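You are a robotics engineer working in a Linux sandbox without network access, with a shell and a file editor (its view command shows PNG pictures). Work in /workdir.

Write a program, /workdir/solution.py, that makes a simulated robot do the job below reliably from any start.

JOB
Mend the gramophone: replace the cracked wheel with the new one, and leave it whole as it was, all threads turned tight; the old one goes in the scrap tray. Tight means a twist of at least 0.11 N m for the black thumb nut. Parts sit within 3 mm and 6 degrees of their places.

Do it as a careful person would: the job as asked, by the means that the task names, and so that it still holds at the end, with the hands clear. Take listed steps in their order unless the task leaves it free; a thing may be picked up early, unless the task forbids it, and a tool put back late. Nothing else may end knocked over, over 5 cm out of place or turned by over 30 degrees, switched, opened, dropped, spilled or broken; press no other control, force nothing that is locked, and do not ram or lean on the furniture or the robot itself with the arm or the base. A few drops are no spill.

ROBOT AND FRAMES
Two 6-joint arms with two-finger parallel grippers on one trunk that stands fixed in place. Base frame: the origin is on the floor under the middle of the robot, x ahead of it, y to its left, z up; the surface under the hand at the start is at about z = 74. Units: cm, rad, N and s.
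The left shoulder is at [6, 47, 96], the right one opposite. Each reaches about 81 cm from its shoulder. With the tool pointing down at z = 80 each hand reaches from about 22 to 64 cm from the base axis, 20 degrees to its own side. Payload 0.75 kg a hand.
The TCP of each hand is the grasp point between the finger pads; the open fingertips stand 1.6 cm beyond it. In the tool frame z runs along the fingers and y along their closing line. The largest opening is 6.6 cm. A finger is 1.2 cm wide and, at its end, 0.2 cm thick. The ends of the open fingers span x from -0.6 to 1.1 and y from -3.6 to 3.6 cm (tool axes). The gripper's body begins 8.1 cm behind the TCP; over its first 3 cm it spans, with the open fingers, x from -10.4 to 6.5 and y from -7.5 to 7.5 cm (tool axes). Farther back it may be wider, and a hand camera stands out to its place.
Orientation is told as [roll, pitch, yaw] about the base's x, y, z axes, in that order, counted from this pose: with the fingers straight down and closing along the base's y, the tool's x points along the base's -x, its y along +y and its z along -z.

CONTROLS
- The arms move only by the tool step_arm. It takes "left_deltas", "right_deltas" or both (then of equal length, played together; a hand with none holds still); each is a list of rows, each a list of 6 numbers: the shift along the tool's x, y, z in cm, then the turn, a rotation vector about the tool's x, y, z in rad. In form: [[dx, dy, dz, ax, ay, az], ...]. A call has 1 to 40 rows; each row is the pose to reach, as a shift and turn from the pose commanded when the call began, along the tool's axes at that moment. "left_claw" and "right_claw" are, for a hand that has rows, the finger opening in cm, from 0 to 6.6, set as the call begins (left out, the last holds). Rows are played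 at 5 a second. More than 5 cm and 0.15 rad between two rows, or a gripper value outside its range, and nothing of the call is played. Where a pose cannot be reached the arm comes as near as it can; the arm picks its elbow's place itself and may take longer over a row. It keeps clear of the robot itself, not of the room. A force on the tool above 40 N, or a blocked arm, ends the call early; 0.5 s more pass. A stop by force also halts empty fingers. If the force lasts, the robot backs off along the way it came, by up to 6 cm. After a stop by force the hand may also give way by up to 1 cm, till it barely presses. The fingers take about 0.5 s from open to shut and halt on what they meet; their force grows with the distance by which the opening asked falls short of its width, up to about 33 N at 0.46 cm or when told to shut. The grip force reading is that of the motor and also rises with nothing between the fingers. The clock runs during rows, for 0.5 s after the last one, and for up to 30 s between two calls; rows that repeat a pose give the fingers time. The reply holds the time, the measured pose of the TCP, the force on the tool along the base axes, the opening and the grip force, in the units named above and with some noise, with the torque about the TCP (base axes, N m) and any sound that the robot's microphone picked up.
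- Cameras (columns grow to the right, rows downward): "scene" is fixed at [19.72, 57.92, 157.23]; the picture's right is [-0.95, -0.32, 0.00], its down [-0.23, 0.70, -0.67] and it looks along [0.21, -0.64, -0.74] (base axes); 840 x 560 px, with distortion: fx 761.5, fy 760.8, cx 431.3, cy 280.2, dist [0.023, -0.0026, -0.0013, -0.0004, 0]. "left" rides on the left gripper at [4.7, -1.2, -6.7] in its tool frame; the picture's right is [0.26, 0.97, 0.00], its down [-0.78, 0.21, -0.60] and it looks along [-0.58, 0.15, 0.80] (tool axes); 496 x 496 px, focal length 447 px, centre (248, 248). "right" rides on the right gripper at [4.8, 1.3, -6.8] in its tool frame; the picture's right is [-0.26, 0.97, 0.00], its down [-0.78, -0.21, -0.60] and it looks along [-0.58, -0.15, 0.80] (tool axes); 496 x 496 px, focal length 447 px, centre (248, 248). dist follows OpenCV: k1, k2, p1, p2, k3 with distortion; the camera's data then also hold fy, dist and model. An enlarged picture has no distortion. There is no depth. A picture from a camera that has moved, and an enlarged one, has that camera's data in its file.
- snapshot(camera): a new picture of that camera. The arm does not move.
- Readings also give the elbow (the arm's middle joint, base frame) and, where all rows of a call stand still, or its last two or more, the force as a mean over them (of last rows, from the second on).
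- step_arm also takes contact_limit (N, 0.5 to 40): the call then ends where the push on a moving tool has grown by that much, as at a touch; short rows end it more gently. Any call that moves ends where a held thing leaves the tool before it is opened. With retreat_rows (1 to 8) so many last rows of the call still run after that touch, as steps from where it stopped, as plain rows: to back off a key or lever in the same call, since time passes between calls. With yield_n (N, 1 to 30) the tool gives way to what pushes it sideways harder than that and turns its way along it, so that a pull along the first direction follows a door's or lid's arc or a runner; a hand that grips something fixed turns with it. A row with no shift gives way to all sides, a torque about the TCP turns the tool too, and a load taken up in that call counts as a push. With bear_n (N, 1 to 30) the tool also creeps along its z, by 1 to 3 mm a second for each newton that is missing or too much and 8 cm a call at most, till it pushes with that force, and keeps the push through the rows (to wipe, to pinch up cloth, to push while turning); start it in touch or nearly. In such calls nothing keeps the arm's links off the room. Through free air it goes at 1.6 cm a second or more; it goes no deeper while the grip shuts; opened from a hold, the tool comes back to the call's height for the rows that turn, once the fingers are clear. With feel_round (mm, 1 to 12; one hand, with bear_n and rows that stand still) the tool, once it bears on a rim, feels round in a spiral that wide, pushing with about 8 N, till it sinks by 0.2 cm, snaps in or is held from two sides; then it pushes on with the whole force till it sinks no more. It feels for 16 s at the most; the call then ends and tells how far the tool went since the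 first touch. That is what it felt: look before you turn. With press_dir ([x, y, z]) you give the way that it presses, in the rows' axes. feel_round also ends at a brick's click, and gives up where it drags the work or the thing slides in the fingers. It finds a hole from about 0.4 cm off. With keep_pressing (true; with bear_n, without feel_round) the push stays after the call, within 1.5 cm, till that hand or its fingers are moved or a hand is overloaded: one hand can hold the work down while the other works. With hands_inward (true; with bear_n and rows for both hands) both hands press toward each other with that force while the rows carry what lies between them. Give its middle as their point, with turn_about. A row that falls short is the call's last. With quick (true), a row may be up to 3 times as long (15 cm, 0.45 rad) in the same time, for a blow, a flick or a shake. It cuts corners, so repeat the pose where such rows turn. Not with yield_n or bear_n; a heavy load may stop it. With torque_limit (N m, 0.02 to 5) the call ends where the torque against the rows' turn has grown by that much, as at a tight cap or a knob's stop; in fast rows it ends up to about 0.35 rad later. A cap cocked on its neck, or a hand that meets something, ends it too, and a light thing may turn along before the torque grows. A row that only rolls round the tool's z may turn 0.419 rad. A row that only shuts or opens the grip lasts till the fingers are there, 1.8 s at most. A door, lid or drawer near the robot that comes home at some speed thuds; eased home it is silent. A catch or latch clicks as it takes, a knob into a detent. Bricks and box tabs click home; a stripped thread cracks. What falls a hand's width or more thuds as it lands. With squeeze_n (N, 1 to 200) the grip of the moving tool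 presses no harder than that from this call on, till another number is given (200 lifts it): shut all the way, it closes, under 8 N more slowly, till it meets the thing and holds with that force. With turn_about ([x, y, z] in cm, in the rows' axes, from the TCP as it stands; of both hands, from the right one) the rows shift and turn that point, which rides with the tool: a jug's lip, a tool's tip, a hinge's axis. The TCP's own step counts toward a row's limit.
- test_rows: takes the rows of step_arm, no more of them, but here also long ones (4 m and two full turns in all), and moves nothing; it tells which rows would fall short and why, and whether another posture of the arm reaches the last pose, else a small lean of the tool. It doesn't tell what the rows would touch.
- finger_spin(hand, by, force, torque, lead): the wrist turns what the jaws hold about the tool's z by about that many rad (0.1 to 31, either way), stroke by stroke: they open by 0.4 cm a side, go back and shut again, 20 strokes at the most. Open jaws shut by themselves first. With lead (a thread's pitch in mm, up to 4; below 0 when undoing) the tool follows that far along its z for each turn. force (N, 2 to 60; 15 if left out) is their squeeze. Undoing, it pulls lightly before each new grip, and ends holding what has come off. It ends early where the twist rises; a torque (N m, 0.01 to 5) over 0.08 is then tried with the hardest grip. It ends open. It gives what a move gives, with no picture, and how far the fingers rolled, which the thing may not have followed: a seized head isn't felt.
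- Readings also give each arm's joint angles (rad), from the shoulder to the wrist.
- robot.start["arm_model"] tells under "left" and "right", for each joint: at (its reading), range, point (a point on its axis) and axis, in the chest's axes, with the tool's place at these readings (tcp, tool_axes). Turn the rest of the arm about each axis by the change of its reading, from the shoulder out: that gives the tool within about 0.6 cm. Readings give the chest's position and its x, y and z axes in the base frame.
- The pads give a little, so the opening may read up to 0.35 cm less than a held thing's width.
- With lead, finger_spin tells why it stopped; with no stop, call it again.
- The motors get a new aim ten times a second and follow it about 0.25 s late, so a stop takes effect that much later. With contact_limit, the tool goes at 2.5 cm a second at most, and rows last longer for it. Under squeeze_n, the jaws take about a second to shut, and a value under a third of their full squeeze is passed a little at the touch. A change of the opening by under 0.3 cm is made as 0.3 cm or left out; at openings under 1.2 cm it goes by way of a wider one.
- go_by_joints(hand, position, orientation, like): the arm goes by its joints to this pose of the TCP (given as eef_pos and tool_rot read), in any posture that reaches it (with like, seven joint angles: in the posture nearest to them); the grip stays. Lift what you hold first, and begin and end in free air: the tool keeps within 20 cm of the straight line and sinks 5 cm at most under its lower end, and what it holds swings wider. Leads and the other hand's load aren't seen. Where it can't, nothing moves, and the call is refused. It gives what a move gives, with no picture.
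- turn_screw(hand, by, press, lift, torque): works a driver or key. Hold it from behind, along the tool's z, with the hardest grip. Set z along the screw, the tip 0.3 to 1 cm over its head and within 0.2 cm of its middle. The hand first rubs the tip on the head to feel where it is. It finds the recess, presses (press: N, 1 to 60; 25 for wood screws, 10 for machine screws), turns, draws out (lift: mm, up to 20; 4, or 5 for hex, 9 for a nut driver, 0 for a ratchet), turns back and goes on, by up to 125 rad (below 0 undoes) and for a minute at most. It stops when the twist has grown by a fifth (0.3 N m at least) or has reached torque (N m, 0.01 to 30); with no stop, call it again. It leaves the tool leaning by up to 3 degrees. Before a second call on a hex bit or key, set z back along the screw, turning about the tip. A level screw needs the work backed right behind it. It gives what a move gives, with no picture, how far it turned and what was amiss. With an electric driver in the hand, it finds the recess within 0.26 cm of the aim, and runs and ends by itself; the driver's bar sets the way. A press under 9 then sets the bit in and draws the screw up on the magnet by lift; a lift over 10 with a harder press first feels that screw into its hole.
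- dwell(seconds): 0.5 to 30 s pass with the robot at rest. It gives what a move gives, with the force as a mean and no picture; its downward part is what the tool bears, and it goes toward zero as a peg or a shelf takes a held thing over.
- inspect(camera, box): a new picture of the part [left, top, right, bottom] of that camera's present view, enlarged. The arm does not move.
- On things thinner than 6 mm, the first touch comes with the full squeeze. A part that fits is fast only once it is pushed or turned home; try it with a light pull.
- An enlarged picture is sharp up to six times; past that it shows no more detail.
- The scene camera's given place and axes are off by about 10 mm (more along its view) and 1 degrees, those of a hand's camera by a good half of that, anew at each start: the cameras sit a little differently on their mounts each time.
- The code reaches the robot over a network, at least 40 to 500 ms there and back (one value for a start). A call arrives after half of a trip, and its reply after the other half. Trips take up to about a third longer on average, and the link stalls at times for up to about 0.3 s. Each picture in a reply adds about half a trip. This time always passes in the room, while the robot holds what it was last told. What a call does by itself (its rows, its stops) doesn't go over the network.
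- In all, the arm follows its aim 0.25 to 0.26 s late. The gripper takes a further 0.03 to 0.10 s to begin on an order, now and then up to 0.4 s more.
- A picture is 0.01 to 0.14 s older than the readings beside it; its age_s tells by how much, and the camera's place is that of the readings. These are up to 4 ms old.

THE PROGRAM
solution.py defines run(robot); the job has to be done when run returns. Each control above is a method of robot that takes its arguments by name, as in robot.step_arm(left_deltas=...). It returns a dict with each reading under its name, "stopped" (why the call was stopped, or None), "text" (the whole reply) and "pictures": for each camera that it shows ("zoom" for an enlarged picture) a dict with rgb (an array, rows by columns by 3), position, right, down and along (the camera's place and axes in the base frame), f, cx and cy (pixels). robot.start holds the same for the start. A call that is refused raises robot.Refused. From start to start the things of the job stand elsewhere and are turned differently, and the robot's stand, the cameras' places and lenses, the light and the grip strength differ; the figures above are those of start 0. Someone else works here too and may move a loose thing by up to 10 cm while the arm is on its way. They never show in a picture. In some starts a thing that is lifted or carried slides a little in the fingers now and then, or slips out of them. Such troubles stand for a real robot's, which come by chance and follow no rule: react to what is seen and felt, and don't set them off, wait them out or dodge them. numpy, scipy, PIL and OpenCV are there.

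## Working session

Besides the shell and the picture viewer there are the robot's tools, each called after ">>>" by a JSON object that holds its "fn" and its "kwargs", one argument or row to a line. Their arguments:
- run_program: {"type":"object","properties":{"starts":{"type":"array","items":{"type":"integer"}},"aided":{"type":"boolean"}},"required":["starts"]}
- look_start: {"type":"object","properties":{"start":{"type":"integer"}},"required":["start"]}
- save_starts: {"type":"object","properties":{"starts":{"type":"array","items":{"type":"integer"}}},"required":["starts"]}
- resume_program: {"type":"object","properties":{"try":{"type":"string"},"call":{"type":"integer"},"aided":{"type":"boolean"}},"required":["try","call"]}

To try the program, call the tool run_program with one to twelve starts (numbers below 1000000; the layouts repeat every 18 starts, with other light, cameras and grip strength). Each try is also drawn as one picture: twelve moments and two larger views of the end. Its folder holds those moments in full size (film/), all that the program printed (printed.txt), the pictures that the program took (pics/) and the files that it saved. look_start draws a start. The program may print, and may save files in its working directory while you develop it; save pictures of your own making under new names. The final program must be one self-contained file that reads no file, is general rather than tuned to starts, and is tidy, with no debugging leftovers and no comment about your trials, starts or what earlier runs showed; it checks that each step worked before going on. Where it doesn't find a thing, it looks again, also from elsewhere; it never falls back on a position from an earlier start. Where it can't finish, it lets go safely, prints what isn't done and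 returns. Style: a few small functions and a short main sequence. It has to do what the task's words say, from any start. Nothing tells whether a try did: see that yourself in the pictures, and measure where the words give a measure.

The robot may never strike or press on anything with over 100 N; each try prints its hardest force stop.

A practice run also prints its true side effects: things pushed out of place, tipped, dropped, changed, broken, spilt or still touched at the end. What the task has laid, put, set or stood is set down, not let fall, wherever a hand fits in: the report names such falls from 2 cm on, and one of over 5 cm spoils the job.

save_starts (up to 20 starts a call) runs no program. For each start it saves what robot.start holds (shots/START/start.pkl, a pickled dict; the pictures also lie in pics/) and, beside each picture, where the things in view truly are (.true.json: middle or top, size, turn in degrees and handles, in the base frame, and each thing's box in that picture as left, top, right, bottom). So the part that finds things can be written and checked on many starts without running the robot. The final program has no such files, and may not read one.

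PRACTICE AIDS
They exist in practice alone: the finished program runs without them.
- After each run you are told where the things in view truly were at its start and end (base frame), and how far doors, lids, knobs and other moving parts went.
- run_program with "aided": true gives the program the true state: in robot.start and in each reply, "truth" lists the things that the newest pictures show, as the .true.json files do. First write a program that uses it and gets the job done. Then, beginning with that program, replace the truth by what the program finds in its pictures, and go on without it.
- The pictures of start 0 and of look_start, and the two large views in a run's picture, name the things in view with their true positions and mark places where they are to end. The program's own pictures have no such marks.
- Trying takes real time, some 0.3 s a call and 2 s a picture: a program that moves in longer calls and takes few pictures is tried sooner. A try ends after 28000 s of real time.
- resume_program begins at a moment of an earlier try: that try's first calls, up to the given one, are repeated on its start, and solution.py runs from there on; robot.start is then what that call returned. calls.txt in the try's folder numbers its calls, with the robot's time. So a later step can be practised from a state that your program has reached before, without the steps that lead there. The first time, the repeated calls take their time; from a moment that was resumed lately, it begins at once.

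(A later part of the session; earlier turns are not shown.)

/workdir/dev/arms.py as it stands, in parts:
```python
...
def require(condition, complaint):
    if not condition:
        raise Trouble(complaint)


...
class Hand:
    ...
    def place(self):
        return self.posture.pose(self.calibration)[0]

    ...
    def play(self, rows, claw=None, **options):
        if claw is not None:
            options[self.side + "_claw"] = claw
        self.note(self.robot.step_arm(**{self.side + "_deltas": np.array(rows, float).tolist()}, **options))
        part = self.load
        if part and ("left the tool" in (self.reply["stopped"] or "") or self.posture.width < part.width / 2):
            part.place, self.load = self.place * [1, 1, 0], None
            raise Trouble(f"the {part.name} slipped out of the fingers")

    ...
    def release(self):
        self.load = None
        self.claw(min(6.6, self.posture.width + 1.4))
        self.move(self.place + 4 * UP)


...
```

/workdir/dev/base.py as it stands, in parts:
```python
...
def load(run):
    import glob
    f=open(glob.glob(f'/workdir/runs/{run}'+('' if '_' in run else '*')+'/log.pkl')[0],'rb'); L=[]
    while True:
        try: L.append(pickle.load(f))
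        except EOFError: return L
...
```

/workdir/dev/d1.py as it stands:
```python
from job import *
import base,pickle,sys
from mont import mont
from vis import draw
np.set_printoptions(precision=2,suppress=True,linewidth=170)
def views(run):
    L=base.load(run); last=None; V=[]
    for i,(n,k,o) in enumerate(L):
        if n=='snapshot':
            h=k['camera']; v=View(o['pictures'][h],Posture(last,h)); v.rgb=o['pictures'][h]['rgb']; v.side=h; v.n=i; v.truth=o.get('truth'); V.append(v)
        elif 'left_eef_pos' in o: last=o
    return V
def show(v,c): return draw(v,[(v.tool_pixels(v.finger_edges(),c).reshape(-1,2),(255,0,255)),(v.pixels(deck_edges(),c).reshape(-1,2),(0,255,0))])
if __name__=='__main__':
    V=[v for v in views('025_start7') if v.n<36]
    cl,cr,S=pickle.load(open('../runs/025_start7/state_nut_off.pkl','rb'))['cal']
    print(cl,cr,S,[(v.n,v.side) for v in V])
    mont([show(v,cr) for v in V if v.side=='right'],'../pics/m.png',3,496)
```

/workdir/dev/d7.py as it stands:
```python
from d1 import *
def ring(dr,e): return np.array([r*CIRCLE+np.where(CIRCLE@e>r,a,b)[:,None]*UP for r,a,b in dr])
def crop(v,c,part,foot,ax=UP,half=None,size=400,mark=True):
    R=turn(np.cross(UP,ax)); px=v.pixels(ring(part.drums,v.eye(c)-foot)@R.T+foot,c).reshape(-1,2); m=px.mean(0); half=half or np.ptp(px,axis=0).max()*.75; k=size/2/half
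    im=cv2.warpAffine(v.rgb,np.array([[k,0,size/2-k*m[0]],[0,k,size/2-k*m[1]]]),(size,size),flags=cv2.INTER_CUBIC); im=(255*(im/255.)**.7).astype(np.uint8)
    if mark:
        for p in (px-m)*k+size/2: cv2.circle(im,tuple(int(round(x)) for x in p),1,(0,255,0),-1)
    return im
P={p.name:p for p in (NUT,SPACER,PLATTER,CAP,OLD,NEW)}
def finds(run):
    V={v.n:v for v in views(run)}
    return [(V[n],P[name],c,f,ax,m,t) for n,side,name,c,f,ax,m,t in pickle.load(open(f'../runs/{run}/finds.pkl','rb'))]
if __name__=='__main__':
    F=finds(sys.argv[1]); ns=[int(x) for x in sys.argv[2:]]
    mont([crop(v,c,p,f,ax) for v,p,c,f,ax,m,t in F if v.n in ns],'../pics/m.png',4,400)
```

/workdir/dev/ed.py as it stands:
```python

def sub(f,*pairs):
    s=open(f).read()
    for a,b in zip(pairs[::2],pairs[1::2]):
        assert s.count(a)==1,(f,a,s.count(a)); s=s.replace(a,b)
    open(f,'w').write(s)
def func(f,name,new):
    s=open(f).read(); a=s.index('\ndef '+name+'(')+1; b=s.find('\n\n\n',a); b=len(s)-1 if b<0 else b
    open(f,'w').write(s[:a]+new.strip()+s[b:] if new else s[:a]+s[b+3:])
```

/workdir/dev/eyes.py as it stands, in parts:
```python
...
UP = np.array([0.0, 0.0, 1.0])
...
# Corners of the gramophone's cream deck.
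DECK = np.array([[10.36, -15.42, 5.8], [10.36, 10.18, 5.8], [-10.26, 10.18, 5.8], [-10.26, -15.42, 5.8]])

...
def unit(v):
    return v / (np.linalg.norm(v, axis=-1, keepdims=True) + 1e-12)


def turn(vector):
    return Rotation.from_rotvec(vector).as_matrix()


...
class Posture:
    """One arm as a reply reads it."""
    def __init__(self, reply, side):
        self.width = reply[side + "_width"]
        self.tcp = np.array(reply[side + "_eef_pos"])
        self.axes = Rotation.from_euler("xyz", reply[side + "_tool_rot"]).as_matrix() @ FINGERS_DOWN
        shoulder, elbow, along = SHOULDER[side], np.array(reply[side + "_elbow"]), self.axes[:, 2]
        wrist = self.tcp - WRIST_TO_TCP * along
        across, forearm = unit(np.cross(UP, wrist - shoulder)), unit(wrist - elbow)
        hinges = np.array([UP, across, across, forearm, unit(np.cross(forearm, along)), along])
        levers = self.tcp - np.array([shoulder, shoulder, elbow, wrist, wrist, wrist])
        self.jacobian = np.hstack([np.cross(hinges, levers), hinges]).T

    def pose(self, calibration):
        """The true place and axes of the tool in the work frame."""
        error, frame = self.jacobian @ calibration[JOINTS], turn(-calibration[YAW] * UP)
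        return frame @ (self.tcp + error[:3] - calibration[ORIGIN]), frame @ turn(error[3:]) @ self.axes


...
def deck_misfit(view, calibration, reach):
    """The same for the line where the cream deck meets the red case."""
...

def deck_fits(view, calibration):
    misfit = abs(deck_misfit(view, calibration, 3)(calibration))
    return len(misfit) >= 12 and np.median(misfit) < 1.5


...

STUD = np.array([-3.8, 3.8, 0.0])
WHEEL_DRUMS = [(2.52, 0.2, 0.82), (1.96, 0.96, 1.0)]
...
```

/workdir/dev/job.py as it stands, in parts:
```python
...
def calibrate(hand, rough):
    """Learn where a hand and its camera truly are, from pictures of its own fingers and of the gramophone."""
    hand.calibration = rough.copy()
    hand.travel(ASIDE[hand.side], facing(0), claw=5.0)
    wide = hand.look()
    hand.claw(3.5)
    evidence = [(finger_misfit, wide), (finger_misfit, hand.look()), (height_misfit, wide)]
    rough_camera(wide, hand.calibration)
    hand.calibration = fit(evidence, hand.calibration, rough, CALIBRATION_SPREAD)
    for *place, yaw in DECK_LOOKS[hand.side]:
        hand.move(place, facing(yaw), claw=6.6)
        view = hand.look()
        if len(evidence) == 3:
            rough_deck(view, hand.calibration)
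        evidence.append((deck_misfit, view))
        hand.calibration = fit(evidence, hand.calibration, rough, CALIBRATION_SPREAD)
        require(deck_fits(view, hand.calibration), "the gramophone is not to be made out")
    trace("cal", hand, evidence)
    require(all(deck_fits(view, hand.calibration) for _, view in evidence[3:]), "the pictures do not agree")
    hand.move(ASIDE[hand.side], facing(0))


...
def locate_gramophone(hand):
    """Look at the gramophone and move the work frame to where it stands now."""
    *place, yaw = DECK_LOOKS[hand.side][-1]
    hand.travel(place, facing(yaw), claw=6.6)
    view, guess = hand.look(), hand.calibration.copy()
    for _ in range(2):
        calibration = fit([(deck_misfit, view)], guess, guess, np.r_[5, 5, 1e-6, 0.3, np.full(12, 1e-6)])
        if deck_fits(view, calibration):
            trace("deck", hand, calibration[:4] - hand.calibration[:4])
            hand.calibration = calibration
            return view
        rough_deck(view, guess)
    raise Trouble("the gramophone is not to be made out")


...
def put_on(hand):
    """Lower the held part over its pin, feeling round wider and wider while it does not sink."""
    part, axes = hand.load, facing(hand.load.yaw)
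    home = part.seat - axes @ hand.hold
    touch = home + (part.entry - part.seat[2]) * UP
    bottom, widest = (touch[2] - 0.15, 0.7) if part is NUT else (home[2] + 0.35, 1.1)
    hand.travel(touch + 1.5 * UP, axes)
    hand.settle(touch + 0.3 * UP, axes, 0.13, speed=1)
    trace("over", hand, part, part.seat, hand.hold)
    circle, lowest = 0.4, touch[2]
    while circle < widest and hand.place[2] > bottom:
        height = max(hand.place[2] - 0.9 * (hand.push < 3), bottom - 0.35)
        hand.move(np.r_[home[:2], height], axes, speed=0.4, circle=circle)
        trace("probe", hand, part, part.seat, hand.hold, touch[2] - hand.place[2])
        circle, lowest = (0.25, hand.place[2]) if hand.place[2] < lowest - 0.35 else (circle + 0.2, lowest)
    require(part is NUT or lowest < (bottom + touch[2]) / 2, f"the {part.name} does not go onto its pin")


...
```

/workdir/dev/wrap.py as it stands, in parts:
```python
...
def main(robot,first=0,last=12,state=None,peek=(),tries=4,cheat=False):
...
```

View /workdir/pics/m.png

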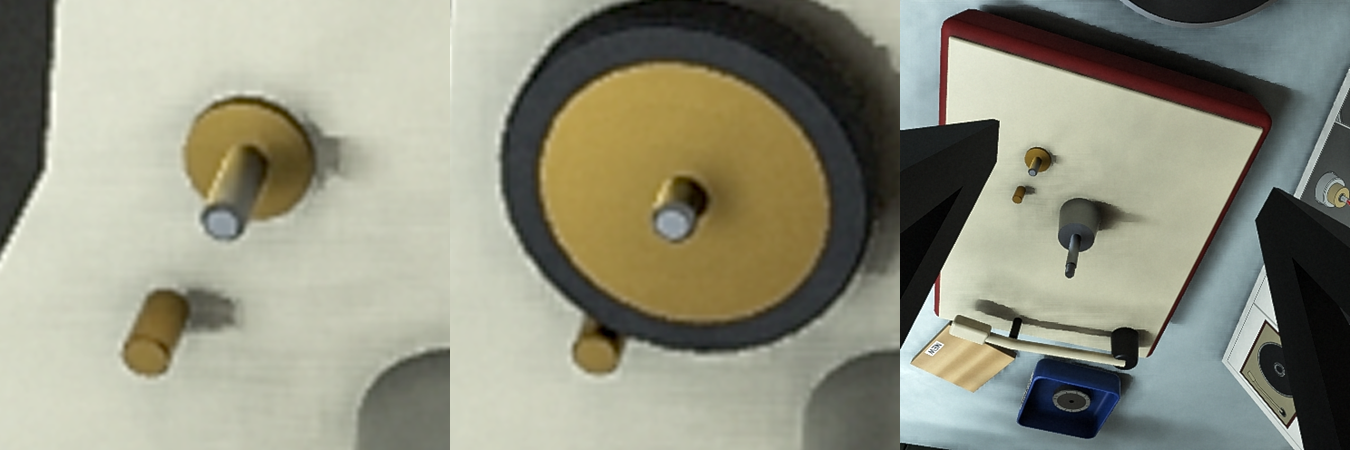

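```bash
cd /workdir/dev; cat > d9.py <<'E'
from d7 import *
for run,n in(('027_start16',161),('027_start17',147)):
  L=base.load(run); c=pickle.load(open(f'../runs/{run}/state.pkl','rb'))[4]['cal'][1]
  for i in range(n-10,n+1):
    _,k,o=L[i]
    if 'right_deltas' in k: p,A=Posture(o,'right').pose(c); print(i,p,A[:,2],o['right_force'],o['right_ft_torque'],o['left_force'],o['stopped'],[l for l in o['text'].splitlines() if 'reach' in l or 'clear' in l])
  print(A)
E
python d9.py; grep -E "hold|pop" ../runs/027_start10/trace.txt; ls ../runs/027_start16/film
```

```text
151 [-13.74 -16.67  18.21] [ 0.47  0.53 -0.71] [-1.9, -3.1, -1.0] [0.06, -0.01, 0.01] [0.7, -0.6, 1.6] None []
152 [-8.9  -6.79  8.17] [ 0.38  0.61 -0.7 ] [-2.3, -1.4, 0.4] [-0.08, 0.04, -0.02] [0.5, -0.6, 2.1] None []
153 [-7.88 -7.33  8.29] [ 0.39  0.6  -0.7 ] [0.9, 0.3, -1.4] [-0.1, 0.03, 0.07] [-0.2, -0.6, 1.6] None []
154 [-8.22 -7.11  8.25] [ 0.4   0.59 -0.7 ] [0.3, -0.1, -0.6] [0.06, 0.01, 0.01] [0.1, -1.4, 0.2] None []
155 [-8.02 -6.97  7.52] [ 0.4   0.6  -0.69] [0.5, 0.0, -0.1] [-0.05, 0.04, 0.01] [0.6, -0.7, 1.2] None []
156 [-8.13 -6.97  7.36] [ 0.4   0.6  -0.69] [0.5, 0.5, 1.8] [-0.03, -0.04, 0.02] [1.0, -2.2, 0.9] None []
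157 [-8.24 -7.02  7.02] [ 0.4   0.6  -0.69] [-0.3, 0.6, 4.6] [-0.04, 0.04, 0.0] [0.2, -0.2, 0.0] None []
158 [-7.79 -6.17  7.96] [ 0.42  0.65 -0.64] [-0.3, 0.1, 11.1] [0.11, -0.11, -0.04] [1.3, -0.5, 0.6] None []
159 [-7.78 -6.12  7.95] [ 0.42  0.65 -0.63] [0.4, -2.3, 14.2] [0.14, -0.15, 0.01] [0.2, -0.2, -0.1] None []
160 [-7.88 -6.02  7.93] [ 0.41  0.66 -0.63] [-0.2, -2.5, 18.4] [0.18, -0.12, -0.02] [0.9, -2.2, -0.2] None []
161 [-7.82 -5.96  7.95] [ 0.42  0.66 -0.63] [-1.1, -0.5, 21.9] [0.0, -0.03, -0.05] [0.5, -1.6, -0.1] None []
[[ 0.84 -0.34  0.42]
 [-0.54 -0.53  0.66]
 [-0.01 -0.78 -0.63]]
137 [-7.65 -7.19  8.38] [ 0.35  0.62 -0.7 ] [1.2, 0.3, -0.5] [-0.06, 0.04, 0.05] [4.9, -1.9, 0.6] None []
138 [-8.32 -7.06  7.92] [ 0.35  0.62 -0.7 ] [3.4, 4.8, -1.2] [-0.07, 0.01, 0.01] [5.3, -1.9, 0.5] None []
139 [-8.39 -6.95  8.15] [ 0.35  0.63 -0.7 ] [5.1, 6.9, -2.0] [-0.11, 0.05, 0.02] [5.0, -2.0, 1.1] None []
140 [-8.25 -7.06  8.77] [ 0.35  0.62 -0.7 ] [4.0, 7.6, -1.6] [-0.05, 0.07, 0.0] [3.7, -1.7, -0.7] None []
141 [-8.21 -7.01  7.63] [ 0.36  0.63 -0.69] [1.3, 3.1, 0.4] [-0.08, 0.0, 0.03] [4.4, -3.3, -0.4] None []
142 [-8.29 -7.11  7.24] [ 0.36  0.62 -0.7 ] [-3.0, -5.2, 1.1] [0.08, -0.03, 0.01] [4.8, -1.6, -0.3] None []
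143 [-8.4  -7.17  6.91] [ 0.35  0.62 -0.7 ] [-1.8, -2.5, 3.0] [0.03, -0.05, 0.02] [4.1, -1.9, -0.1] None []
144 [-8.28 -7.07  6.87] [ 0.36  0.63 -0.69] [1.5, 1.7, 6.6] [-0.02, -0.03, 0.05] [5.1, -1.9, -0.7] None []
145 [-8.29 -7.05  6.86] [ 0.36  0.63 -0.69] [-1.7, -1.5, 9.6] [0.04, -0.06, 0.03] [5.0, -2.2, -0.5] None []
146 [-8.25 -7.01  6.87] [ 0.36  0.63 -0.69] [-0.8, -2.8, 14.9] [0.09, -0.18, -0.04] [5.8, -1.3, 0.2] None []
147 [-8.21 -6.96  6.86] [ 0.36  0.63 -0.69] [-2.2, -5.1, 17.5] [0.25, -0.23, -0.02] [3.9, -2.1, -0.1] None []
[[ 0.87 -0.34  0.36]
 [-0.49 -0.6   0.63]
 [-0.   -0.73 -0.69]]
149 hold [-8.11 -6.87  6.82] 6 F[ 0.2  1.1 19.2] Tz0.0 w0.0  
157 pull [-3.    3.05 11.56] 2.29 F[-0.1  0.1 -1.9] Tz0.02 w1.41  ['heard: pop']
00_0s.png
01_35s.png
02_72s.png
03_106s.png
04_160s.png
05_225s.png
06_310s.png
07_429s.png
08_602s.png
09_708s.png
10_835s.png
11_930s.png
```

```bash
cd /workdir/dev; awk '/== 6/,/== 8/' ../runs/027_start16/trace.txt | cut -c1-150;  cat > d9.py <<'E'
from d7 import *
np.set_printoptions(precision=3)
for run,a,b in(('025_start7',155,170),('027_start16',156,171)):
  L=base.load(run)
  for i in range(a,b):
    _,k,o=L[i]
    if 'right_deltas' in k: print(i,o['t'],o['right_eef_pos'],base.qof(o,'right'),o['right_force'],o['right_ft_torque'],o['stopped'],[l for l in o['text'].splitlines() if 'reach' in l or 'clear' in l], np.array(k['right_deltas'][-1]))
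print(L[158][2]['text'])
E
python d9.py
```

```text
== 6 put the cracked wheel in the scrap tray call 195 t 372.5
201 tray [ -9.95 -30.19  23.62] [  5.93 -27.09   0.4 ] F[-2.8 -2.8 -1.7] Tz0.05 w6.58  
205 find cracked wheel [-15.28  -5.89  -0.03] err [-0.08 -0.29 -0.03] 1 0 0.69
208 find cracked wheel [-15.32  -5.81  -0.08] err [-0.12 -0.21 -0.08] 1 0 0.67
215 take cracked wheel est [-0.    0.03  0.  ] F[1.1 5.8 3.5] Tz-0.09 w4.98  
222 down cracked wheel est [ 0.17  0.22 -0.25] F[-2.  -0.8  5.6] Tz-0.08 w4.98  
== 7 fetch the new wheel call 224 t 421.6
229 find new wheel [ -8.51 -22.11   0.47] err [ 0.19 -0.41 -0.23] 21 17 0.62
232 find new wheel [ -8.72 -21.89   0.78] err [-0.02 -0.19  0.08] 15 17 0.85
236 take new wheel est [0.02 0.   0.  ] F[2.3 1.7 0.3] Tz-0.06 w4.98  
244 down new wheel est [0.28 0.28 0.18] F[ -5.7 -12.7   7.9] Tz0.07 w4.98  
== 8 fit the new wheel call 248 t 466.2
155 259.6 [48.15, 7.78, 82.06] [ 0.904  0.949  1.038  0.106  0.391 -1.763] [3.6, 5.6, 0.1] [-0.11, 0.06, -0.01] None [] [ 1.416 -0.069 15.799  0.007  0.06  -0.046]
156 260.8 [47.69, 7.52, 81.75] [ 0.913  0.939  1.068  0.045  0.377 -1.702] [5.0, 7.7, 1.1] [-0.23, 0.08, 0.0] None [] [-0.264  0.481 -0.299 -0.012  0.013 -0.   ]
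157 262.4 [47.76, 7.67, 81.71] [ 0.913  0.941  1.07   0.049  0.361 -1.702] [0.2, -0.2, 1.1] [0.02, -0.02, 0.0] None [] [ 0.006  0.999  0.901 -0.006  0.002  0.003]
158 263.6 [47.75, 7.7, 81.7] [ 0.913  0.942  1.07   0.051  0.358 -1.71 ] [-0.8, -0.8, 7.3] [-0.31, 0.09, 0.04] None [] [-0.069  0.913  0.494 -0.016 -0.001  0.   ]
159 264.7 [47.8, 7.72, 81.7] [ 0.915  0.942  1.073  0.042  0.349 -1.702] [0.7, 2.3, 12.1] [-0.57, 0.08, 0.01] None [] [-0.075  0.913  0.494 -0.016 -0.001  0.   ]
160 266.1 [47.85, 7.74, 81.71] [ 0.915  0.944  1.07   0.03   0.353 -1.689] [-1.7, -3.1, 15.5] [-0.63, 0.03, 0.0] None [] [-0.075  0.916  0.489 -0.016 -0.001  0.   ]
161 267.3 [47.86, 7.78, 81.69] [ 0.915  0.944  1.072  0.035  0.344 -1.698] [2.5, 3.0, 16.6] [-0.7, 0.15, 0.18] None [] [-0.076  0.915  0.49  -0.016 -0.001  0.   ]
162 268.5 [47.86, 7.78, 81.69] [ 0.915  0.944  1.072  0.038  0.344 -1.7  ] [-1.7, -3.3, 25.7] [-1.16, 0.16, -0.06] None [] [-0.079  0.917  0.485 -0.016 -0.001  0.   ]
167 274.8 [47.82, 7.79, 81.69] [ 0.915  0.949  1.049  0.038  0.384 -1.689] [-3.3, -5.2, 1.7] [-0.04, 0.06, 0.06] None [] [ 0.473 -5.503 -2.909  0.097  0.009 -0.001]
168 277.0 [41.32, -0.89, 92.54] [ 0.913  0.424  1.625  0.044  0.337 -1.693] [2.7, 3.8, -0.6] [0.02, -0.01, 0.05] None [] [ -0.103  -0.017 -15.77   -0.007   0.001  -0.002]
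169 282.4 [39.37, -20.32, 91.77] [ 0.7    0.326  1.613 -0.056  1.23   0.74 ] [2.4, 2.5, -0.1] [-0.04, 0.01, 0.05] None [] [  9.339  13.553 -10.935  -0.292   1.019   2.402]
156 301.9 [39.65, 4.51, 82.1] [ 0.993  0.703  1.581 -0.161  0.012 -1.349] [0.5, 0.5, 1.8] [-0.03, -0.04, 0.02] None [] [ 0.053  0.984  0.382 -0.018  0.001 -0.   ]
157 303.3 [39.56, 4.45, 81.75] [ 0.993  0.709  1.587 -0.166  0.003 -1.342] [-0.3, 0.6, 4.6] [-0.04, 0.04, 0.0] None [] [ 0.06   0.985  0.38  -0.018  0.001 -0.   ]
158 304.6 [39.58, 4.55, 81.72] [ 0.993  0.71   1.587 -0.178 -0.007 -1.328] [-0.3, 0.1, 11.1] [0.11, -0.11, -0.04] None [] [ 0.062  0.988  0.378 -0.018  0.001  0.   ]
159 306.0 [39.56, 4.62, 81.7] [ 0.993  0.712  1.587 -0.187 -0.012 -1.323] [0.4, -2.3, 14.2] [0.14, -0.15, 0.01] None [] [ 0.065  0.991  0.371 -0.018  0.001  0.   ]
160 307.3 [39.56, 4.67, 81.7] [ 0.993  0.714  1.587 -0.195 -0.017 -1.316] [-0.2, -2.5, 18.4] [0.18, -0.12, -0.02] None [] [ 0.063  0.992  0.367 -0.018  0.001  0.   ]
161 308.7 [39.57, 4.75, 81.71] [ 0.993  0.716  1.587 -0.182 -0.024 -1.333] [-1.1, -0.5, 21.9] [0.0, -0.03, -0.05] None [] [ 0.062  0.993  0.364 -0.018  0.001  0.   ]
168 318.4 [39.87, 5.07, 82.24] [ 0.995  0.714  1.555 -0.188  0.024 -1.316] [-0.4, -1.7, 0.0] [0.06, 0.0, -0.04] None [] [-0.413 -6.961 -2.52   0.127 -0.007 -0.001]
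169 320.8 [33.62, -3.97, 95.04] [ 0.998  0.169  1.984  0.04   0.127 -1.559] [2.4, 2.0, 1.3] [-0.1, 0.03, 0.02] None [] [ -0.142  -1.781 -16.467  -0.013  -0.006  -0.005]
170 326.2 [33.42, -24.72, 92.81] [0.649 0.065 1.946 0.065 1.115 0.648] [-3.3, -2.9, -0.3] [-0.04, 0.05, 0.09] None [] [ 12.121  12.46  -11.566  -0.303   1.046   2.387]
t: 304.6
left_eef_pos: [44.78, 13.49, 83.15]
left_tool_rot: [0.019, -0.017, -0.908]
left_force: [1.3, -0.5, 0.6]
left_ft_torque: [0.06, 0.07, -0.02]
left_width: 1.39
left_grasp_force: 32.9
left_joint angles: [0.719, 0.682, 0.0, 1.316, -0.017, 1.124, -0.182]
left_elbow: [23.7, 31.49, 115.51]
right_eef_pos: [39.58, 4.55, 81.72]
right_tool_rot: [-0.85, -0.05, 2.522]
right_force: [-0.3, 0.1, 11.1]
right_ft_torque: [0.11, -0.11, -0.04]
right_width: 0.0
right_grasp_force: 25.5
right_joint angles: [0.993, 0.71, 0.0, 1.587, -0.178, -0.007, -1.328]
right_elbow: [19.18, -26.8, 114.82]
right joints allow a turn about the tool's z of: [6.283, -4.538]
chest position: [-0.0, -0.01, 95.98]
chest axes: [[1.0, 0.0, 0.0001], [0.0, 1.0, 0.0], [-0.0001, 0.0, 1.0]]
```

```bash
cd /workdir/dev; python - <<'E'
from ed import *
sub('eyes.py','''        hinges = np.array([UP, across, across, forearm, unit(np.cross(forearm, along)), along])
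''','''        hinges = np.array([UP, across, across, forearm, turn(reply[side + "_joint angles"][4] * forearm) @ across, along])
''','[[10.36, -15.42, 5.8], [10.36, 10.18, 5.8], [-10.26, 10.18, 5.8], [-10.26, -15.42, 5.8]]','[[10.41, -15.48, 5.8], [10.41, 10.12, 5.8], [-10.21, 10.12, 5.8], [-10.21, -15.48, 5.8]]',
'[-3.8, 3.8, 0.0]','[-3.8, 3.84, 0.0]')
func('eyes.py','deck_fits','''
def deck_fits(views, calibration):
    misfits = [abs(deck_misfit(view, calibration, 3)(calibration)) for view in views]
    return sum(map(len, misfits)) >= 20 * len(views) and all(np.median(m) < 1.5 for m in misfits if len(m) > 10)
''')
sub('job.py','''        require(deck_fits(view, hand.calibration), "the gramophone is not to be made out")
''','''        require(deck_fits([view for _, view in evidence[3:]], hand.calibration), "the gramophone is not to be made out")
''','''    require(all(deck_fits(view, hand.calibration) for _, view in evidence[3:]), "the pictures do not agree")
''','','if deck_fits(view, calibration)','if deck_fits([view], calibration)',
'''    circle, lowest = 0.4, touch[2]
''','''    circle, lowest = 0.4, touch
''','np.r_[home[:2], height]','np.r_[lowest[:2], height]',
'(0.25, hand.place[2]) if hand.place[2] < lowest - 0.35','(0.25, hand.place) if hand.place[2] < lowest[2] - 0.35','or lowest < (bottom','or hand.place[2] < (3 * bottom','+ touch[2]) / 2, f','+ touch[2]) / 4, f')
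sub('arms.py','self.posture.width + 1.4','self.posture.width + 1.1')
import base,numpy as np
from eyes import *
L=base.load('027_start16'); e=[]
for n,k,o in L:
    if n=='step_arm':
        for h in('left','right'):
            P=Posture(o,h); J=P.jacobian; q=o[h+'_joint angles']
            if q[5]>.3: e.append((abs(q[4]),np.linalg.norm(J[3:,4]-unit(np.cross(J[3:,3],J[3:,5])))))
print(np.max(e,0))
E
cat > ../solution.py <<'E'
import sys; sys.path.insert(0,'/workdir/dev')
import wrap
def run(robot): wrap.main(robot,peek=('over',),tries=3)
E
```

```text
[0.469 0.085]
```

>>> {"fn": "run_program", "kwargs": {
  "starts": [2,25,31,36,41,44,45,50],
  "aided": true
}}

```text
start 2: the program ran to its end; ended at 933 s after 434 calls; force stops 0; side effects: none; picture: runs/028_start2/film.png
truly, at the start (base frame, cm): new wheel middle [44.0, -13.0, 75.3], turned -162.0 degrees; gramophone platter middle [48.5, 15.5, 82.6], turned -90.0 degrees; brass spacer middle [48.5, 15.5, 85.2], turned -90.0 degrees; black thumb nut middle [48.5, 15.5, 86.7], turned -90.0 degrees; scrap tray inside top [54.7, -15.0, 74.4], turned -89.0 degrees; spares board middle [39.6, -10.9, 74.4], turned -105.0 degrees; red portable gramophone middle [48.5, 13.0, 80.4], turned -90.0 degrees; scrap tray middle [54.7, -15.0, 75.5], turned -89.0 degrees
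truly, at the end (base frame, cm): gramophone platter middle [48.5, 15.6, 82.6], turned -91.0 degrees; brass spacer middle [48.5, 15.6, 85.2], turned -92.0 degrees; black thumb nut middle [48.5, 15.5, 86.7], turned -123.0 degrees; cracked wheel middle [55.1, -15.2, 74.9], turned -37.0 degrees; scrap tray inside top [54.8, -14.9, 74.4], turned -88.0 degrees; spares board middle [39.6, -10.9, 74.4], turned -106.0 degrees; red portable gramophone middle [48.5, 13.0, 80.4], turned -90.0 degrees; scrap tray middle [54.8, -14.9, 75.5], turned -88.0 degrees; gramophone leaflet middle [76.1, 15.2, 87.3], turned -100.0 degrees; small yellow t-shirt middle [56.0, 59.2, 77.0], its own corners (two of the hem, then the upper outer ends) [[50.6, 57.6, 74.1], [51.8, 63.8, 74.1], [54.2, 68.8, 74.1], [60.5, 57.4, 74.1]], the middle of its top edge [54.8, 64.3, 77.3], 21% lying open; red top cross middle [68.9, 25.5, 138.9], turned -90.0 degrees
end 434 932.2

start 25: the program ran to its end; ended at 1085 s after 494 calls; force stops 0; side effects: none; picture: runs/028_start25/film.png
truly, at the start (base frame, cm): new wheel middle [43.4, -14.4, 75.4], turned -108.0 degrees; gramophone platter middle [53.5, 15.5, 82.6], turned -90.0 degrees; brass spacer middle [53.5, 15.5, 85.2], turned -90.0 degrees; black thumb nut middle [53.5, 15.5, 86.7], turned -90.0 degrees; scrap tray inside top [58.0, -13.4, 74.4], turned -88.0 degrees; spares board middle [44.1, -10.1, 74.4], turned -73.0 degrees; scrap tray middle [58.0, -13.4, 75.5], turned -88.0 degrees; small yellow t-shirt middle [61.0, 59.2, 77.0], its own corners (two of the hem, then the upper outer ends) [[55.6, 57.5, 74.1], [56.9, 63.8, 74.1], [59.2, 68.7, 74.1], [65.5, 57.4, 74.1]], the middle of its top edge [59.8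, 64.3, 77.3], 21% lying open; red portable gramophone middle [53.5, 13.0, 80.4], turned -90.0 degrees
truly, at the end (base frame, cm): gramophone platter middle [52.9, 15.7, 82.6], turned -90.0 degrees; brass spacer middle [52.8, 15.7, 85.2], turned -91.0 degrees; black thumb nut middle [52.9, 15.7, 86.7], turned -109.0 degrees; cracked wheel middle [58.5, -13.6, 74.9], turned -37.0 degrees; scrap tray inside top [58.1, -13.4, 74.4], turned -88.0 degrees; spares board middle [44.1, -10.1, 74.4], turned -73.0 degrees; red portable gramophone middle [52.9, 13.2, 80.4], turned -88.0 degrees; scrap tray middle [58.1, -13.4, 75.5], turned -88.0 degrees; gramophone leaflet middle [79.2, 18.6, 87.3], turned -98.0 degrees; small yellow t-shirt middle [61.0, 59.2, 77.0], its own corners (two of the hem, then the upper outer ends) [[55.6, 57.5, 74.1], [56.9, 63.8, 74.1], [59.2, 68.7, 74.1], [65.5, 57.4, 74.1]], the middle of its top edge [59.8, 64.3, 77.3], 21% lying open
272 Trouble: the new wheel does not go onto its pin
end 494 1084.0

start 31: the program ran to its end; ended at 181 s after 135 calls; force stops 0; side effects: none; picture: runs/028_start31/film.png
truly, at the start (base frame, cm): new wheel middle [33.3, -8.3, 75.4], turned -21.0 degrees; gramophone platter middle [43.5, 20.5, 82.6], turned -90.0 degrees; brass spacer middle [43.5, 20.5, 85.2], turned -90.0 degrees; black thumb nut middle [43.5, 20.5, 86.7], turned -90.0 degrees; scrap tray inside top [50.7, -4.8, 74.4], turned -81.0 degrees; spares board middle [37.2, -10.3, 74.4], turned -85.0 degrees; scrap tray middle [50.7, -4.8, 75.5], turned -81.0 degrees; red portable gramophone middle [43.5, 18.0, 80.4], turned -90.0 degrees; red top cross middle [63.9, 30.5, 138.9], turned -90.0 degrees
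truly, at the end (base frame, cm): new wheel middle [33.3, -8.3, 75.4], turned -21.0 degrees; gramophone platter middle [43.5, 20.5, 82.6], turned -90.0 degrees; brass spacer middle [43.5, 20.5, 85.2], turned -90.0 degrees; black thumb nut middle [43.5, 20.5, 86.7], turned -90.0 degrees; scrap tray inside top [50.7, -4.8, 74.4], turned -81.0 degrees; spares board middle [37.2, -10.3, 74.4], turned -85.0 degrees; red portable gramophone middle [43.5, 18.0, 80.4], turned -90.0 degrees; small yellow t-shirt middle [51.0, 64.2, 77.0], its own corners (two of the hem, then the upper outer ends) [[45.6, 62.6, 74.1], [46.9, 68.8, 74.1], [49.2, 73.7, 74.1], [55.5, 62.4, 74.1]], the middle of its top edge [49.9, 69.3, 77.3], 21% lying open; scrap tray middle [50.7, -4.8, 75.5], turned -81.0 degrees; gramophone leaflet middle [71.1, 23.5, 87.3], turned -88.0 degrees
41 Trouble: the gramophone is not to be made out
90 Trouble: the gramophone is not to be made out
133 Trouble: the gramophone is not to be made out
FAILED find the gramophone
end 135 181.4

start 36: the program ran to its end; ended at 841 s after 432 calls; force stops 0; side effects: none; picture: runs/028_start36/film.png
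truly, at the start (base frame, cm): new wheel middle [31.9, -6.3, 75.2], turned -52.0 degrees; gramophone platter middle [43.5, 15.5, 82.6], turned -90.0 degrees; brass spacer middle [43.5, 15.5, 85.2], turned -90.0 degrees; black thumb nut middle [43.5, 15.5, 86.7], turned -90.0 degrees; scrap tray inside top [50.1, -11.4, 74.4], turned -95.0 degrees; spares board middle [33.9, -12.7, 74.4], turned -105.0 degrees; red portable gramophone middle [43.5, 13.0, 80.4], turned -90.0 degrees; scrap tray middle [50.1, -11.4, 75.5], turned -95.0 degrees; gramophone leaflet middle [71.3, 12.3, 87.3], turned -89.0 degrees
truly, at the end (base frame, cm): gramophone platter middle [43.4, 15.6, 82.6], turned -89.0 degrees; brass spacer middle [43.4, 15.6, 85.2], turned -90.0 degrees; black thumb nut middle [43.4, 15.6, 86.7], turned -87.0 degrees; cracked wheel middle [50.6, -11.2, 74.9], turned -38.0 degrees; scrap tray inside top [50.2, -11.4, 74.4], turned -95.0 degrees; spares board middle [33.9, -12.8, 74.4], turned -105.0 degrees; red portable gramophone middle [43.4, 13.1, 80.4], turned -90.0 degrees; scrap tray middle [50.2, -11.4, 75.5], turned -95.0 degrees; gramophone leaflet middle [71.3, 12.3, 87.3], turned -89.0 degrees
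end 432 840.4

start 41: the program ran to its end; ended at 852 s after 425 calls; force stops 0; side effects: none; picture: runs/028_start41/film.png
truly, at the start (base frame, cm): new wheel middle [32.7, -21.0, 75.2], turned 50.0 degrees; gramophone platter middle [43.5, 10.5, 82.6], turned -90.0 degrees; brass spacer middle [43.5, 10.5, 85.2], turned -90.0 degrees; black thumb nut middle [43.5, 10.5, 86.7], turned -90.0 degrees; scrap tray inside top [47.0, -18.6, 74.4], turned -84.0 degrees; red portable gramophone middle [43.5, 8.0, 80.4], turned -90.0 degrees; spares board middle [34.3, -14.8, 74.4], turned -84.0 degrees; scrap tray middle [47.0, -18.6, 75.5], turned -84.0 degrees
truly, at the end (base frame, cm): gramophone platter middle [43.6, 10.4, 82.6], turned -90.0 degrees; brass spacer middle [43.6, 10.5, 85.2], turned -91.0 degrees; black thumb nut middle [43.6, 10.5, 86.7], turned -92.0 degrees; cracked wheel middle [47.4, -18.9, 74.9], turned -37.0 degrees; scrap tray inside top [47.1, -18.5, 74.4], turned -84.0 degrees; spares board middle [34.3, -14.8, 74.4], turned -84.0 degrees; red portable gramophone middle [43.6, 8.0, 80.4], turned -90.0 degrees; scrap tray middle [47.1, -18.5, 75.5], turned -84.0 degrees; gramophone leaflet middle [70.4, 15.9, 87.3], turned -88.0 degrees; small yellow t-shirt middle [51.0, 54.2, 77.0], its own corners (two of the hem, then the upper outer ends) [[45.6, 52.6, 74.1], [46.9, 58.8, 74.1], [49.2, 63.7, 74.1], [55.5, 52.4, 74.1]], the middle of its top edge [49.8, 59.3, 77.3], 21% lying open
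end 425 851.3

start 44: the program ran to its end; ended at 949 s after 469 calls; force stops 0; side effects: none; picture: runs/028_start44/film.png
truly, at the start (base frame, cm): new wheel middle [42.8, -17.3, 75.4], turned -48.0 degrees; gramophone platter middle [48.5, 15.5, 82.6], turned -90.0 degrees; brass spacer middle [48.5, 15.5, 85.2], turned -90.0 degrees; black thumb nut middle [48.5, 15.5, 86.7], turned -90.0 degrees; scrap tray inside top [56.0, -15.5, 74.4], turned -119.0 degrees; spares board middle [39.9, -12.5, 74.4], turned -91.0 degrees; red portable gramophone middle [48.5, 13.0, 80.4], turned -90.0 degrees; scrap tray middle [56.0, -15.5, 75.5], turned -119.0 degrees
truly, at the end (base frame, cm): gramophone platter middle [48.5, 15.5, 82.6], turned -91.0 degrees; brass spacer middle [48.4, 15.5, 85.2], turned -90.0 degrees; black thumb nut middle [48.5, 15.5, 86.7], turned -96.0 degrees; cracked wheel middle [56.4, -15.9, 74.9], turned -38.0 degrees; scrap tray inside top [56.0, -15.4, 74.4], turned -119.0 degrees; spares board middle [39.9, -12.5, 74.4], turned -91.0 degrees; red portable gramophone middle [48.5, 13.0, 80.4], turned -90.0 degrees; scrap tray middle [56.0, -15.4, 75.5], turned -119.0 degrees; gramophone leaflet middle [75.1, 17.6, 87.3], turned -99.0 degrees
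truly, parts that move: props drawer slides from 0 (shut) to 328 (open) mm: 0 at the start, 0 to 0 on the way, 0 at the end
315 Trouble: the fingers missed the platter
337 Trouble: the platter slipped out of the fingers
end 469 948.4

start 45: the program ran to its end; ended at 925 s after 433 calls; force stops 0; side effects: none; picture: runs/028_start45/film.png
truly, at the start (base frame, cm): new wheel middle [31.2, -22.3, 75.4], turned 111.0 degrees; gramophone platter middle [43.5, 10.5, 82.6], turned -90.0 degrees; brass spacer middle [43.5, 10.5, 85.2], turned -90.0 degrees; black thumb nut middle [43.5, 10.5, 86.7], turned -90.0 degrees; scrap tray inside top [49.2, -16.8, 74.4], turned -100.0 degrees; red portable gramophone middle [43.5, 8.0, 80.4], turned -90.0 degrees; spares board middle [34.9, -22.3, 74.4], turned -79.0 degrees; gramophone leaflet middle [67.4, 6.2, 87.3], turned -89.0 degrees; scrap tray middle [49.2, -16.8, 75.5], turned -100.0 degrees
truly, at the end (base frame, cm): gramophone platter middle [43.5, 10.6, 82.6], turned -90.0 degrees; brass spacer middle [43.4, 10.5, 85.2], turned -90.0 degrees; black thumb nut middle [43.5, 10.5, 86.7], turned -80.0 degrees; cracked wheel middle [50.6, -19.5, 74.9], turned -36.0 degrees; scrap tray inside top [49.1, -17.8, 74.4], turned -99.0 degrees; spares board middle [34.9, -22.4, 74.4], turned -79.0 degrees; red portable gramophone middle [43.5, 8.0, 80.4], turned -90.0 degrees; scrap tray middle [49.1, -17.8, 75.5], turned -99.0 degrees; gramophone leaflet middle [67.4, 6.2, 87.3], turned -89.0 degrees; small yellow t-shirt middle [51.0, 54.2, 77.0], its own corners (two of the hem, then the upper outer ends) [[45.6, 52.6, 74.1], [46.8, 58.8, 74.1], [49.2, 63.8, 74.1], [55.5, 52.4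, 74.1]], the middle of its top edge [49.8, 59.3, 77.3], 21% lying open
end 433 924.6

start 50: the program ran to its end; ended at 796 s after 428 calls; force stops 0; side effects: none; picture: runs/028_start50/film.png
truly, at the start (base frame, cm): new wheel middle [35.1, -18.0, 75.4], turned 151.0 degrees; gramophone platter middle [48.5, 10.5, 82.6], turned -90.0 degrees; brass spacer middle [48.5, 10.5, 85.2], turned -90.0 degrees; black thumb nut middle [48.5, 10.5, 86.7], turned -90.0 degrees; scrap tray inside top [53.6, -14.2, 74.4], turned -80.0 degrees; spares board middle [39.2, -15.3, 74.4], turned -89.0 degrees; scrap tray middle [53.6, -14.2, 75.5], turned -80.0 degrees; red portable gramophone middle [48.5, 8.0, 80.4], turned -90.0 degrees; small yellow t-shirt middle [56.0, 54.2, 77.0], its own corners (two of the hem, then the upper outer ends) [[50.6, 52.5, 74.1], [51.9, 58.8, 74.1], [54.2, 63.7, 74.1], [60.5, 52.4, 74.1]], the middle of its top edge [54.8, 59.3, 77.3], 21% lying open
truly, at the end (base frame, cm): gramophone platter middle [48.5, 10.5, 82.6], turned -91.0 degrees; brass spacer middle [48.5, 10.5, 85.2], turned -99.0 degrees; black thumb nut middle [48.5, 10.5, 86.7], turned -82.0 degrees; cracked wheel middle [54.0, -14.1, 74.9], turned -31.0 degrees; scrap tray inside top [53.6, -14.2, 74.4], turned -80.0 degrees; spares board middle [39.2, -15.4, 74.4], turned -89.0 degrees; red portable gramophone middle [48.5, 8.0, 80.4], turned -90.0 degrees; scrap tray middle [53.6, -14.2, 75.5], turned -80.0 degrees; gramophone leaflet middle [76.9, 12.9, 87.3], turned -83.0 degrees; small yellow t-shirt middle [56.0, 54.2, 77.0], its own corners (two of the hem, then the upper outer ends) [[50.6, 52.5, 74.1], [51.9, 58.8, 74.1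], [54.2, 63.7, 74.1], [60.5, 52.4, 74.1]], the middle of its top edge [54.8, 59.3, 77.3], 21% lying open
end 428 795.5
```

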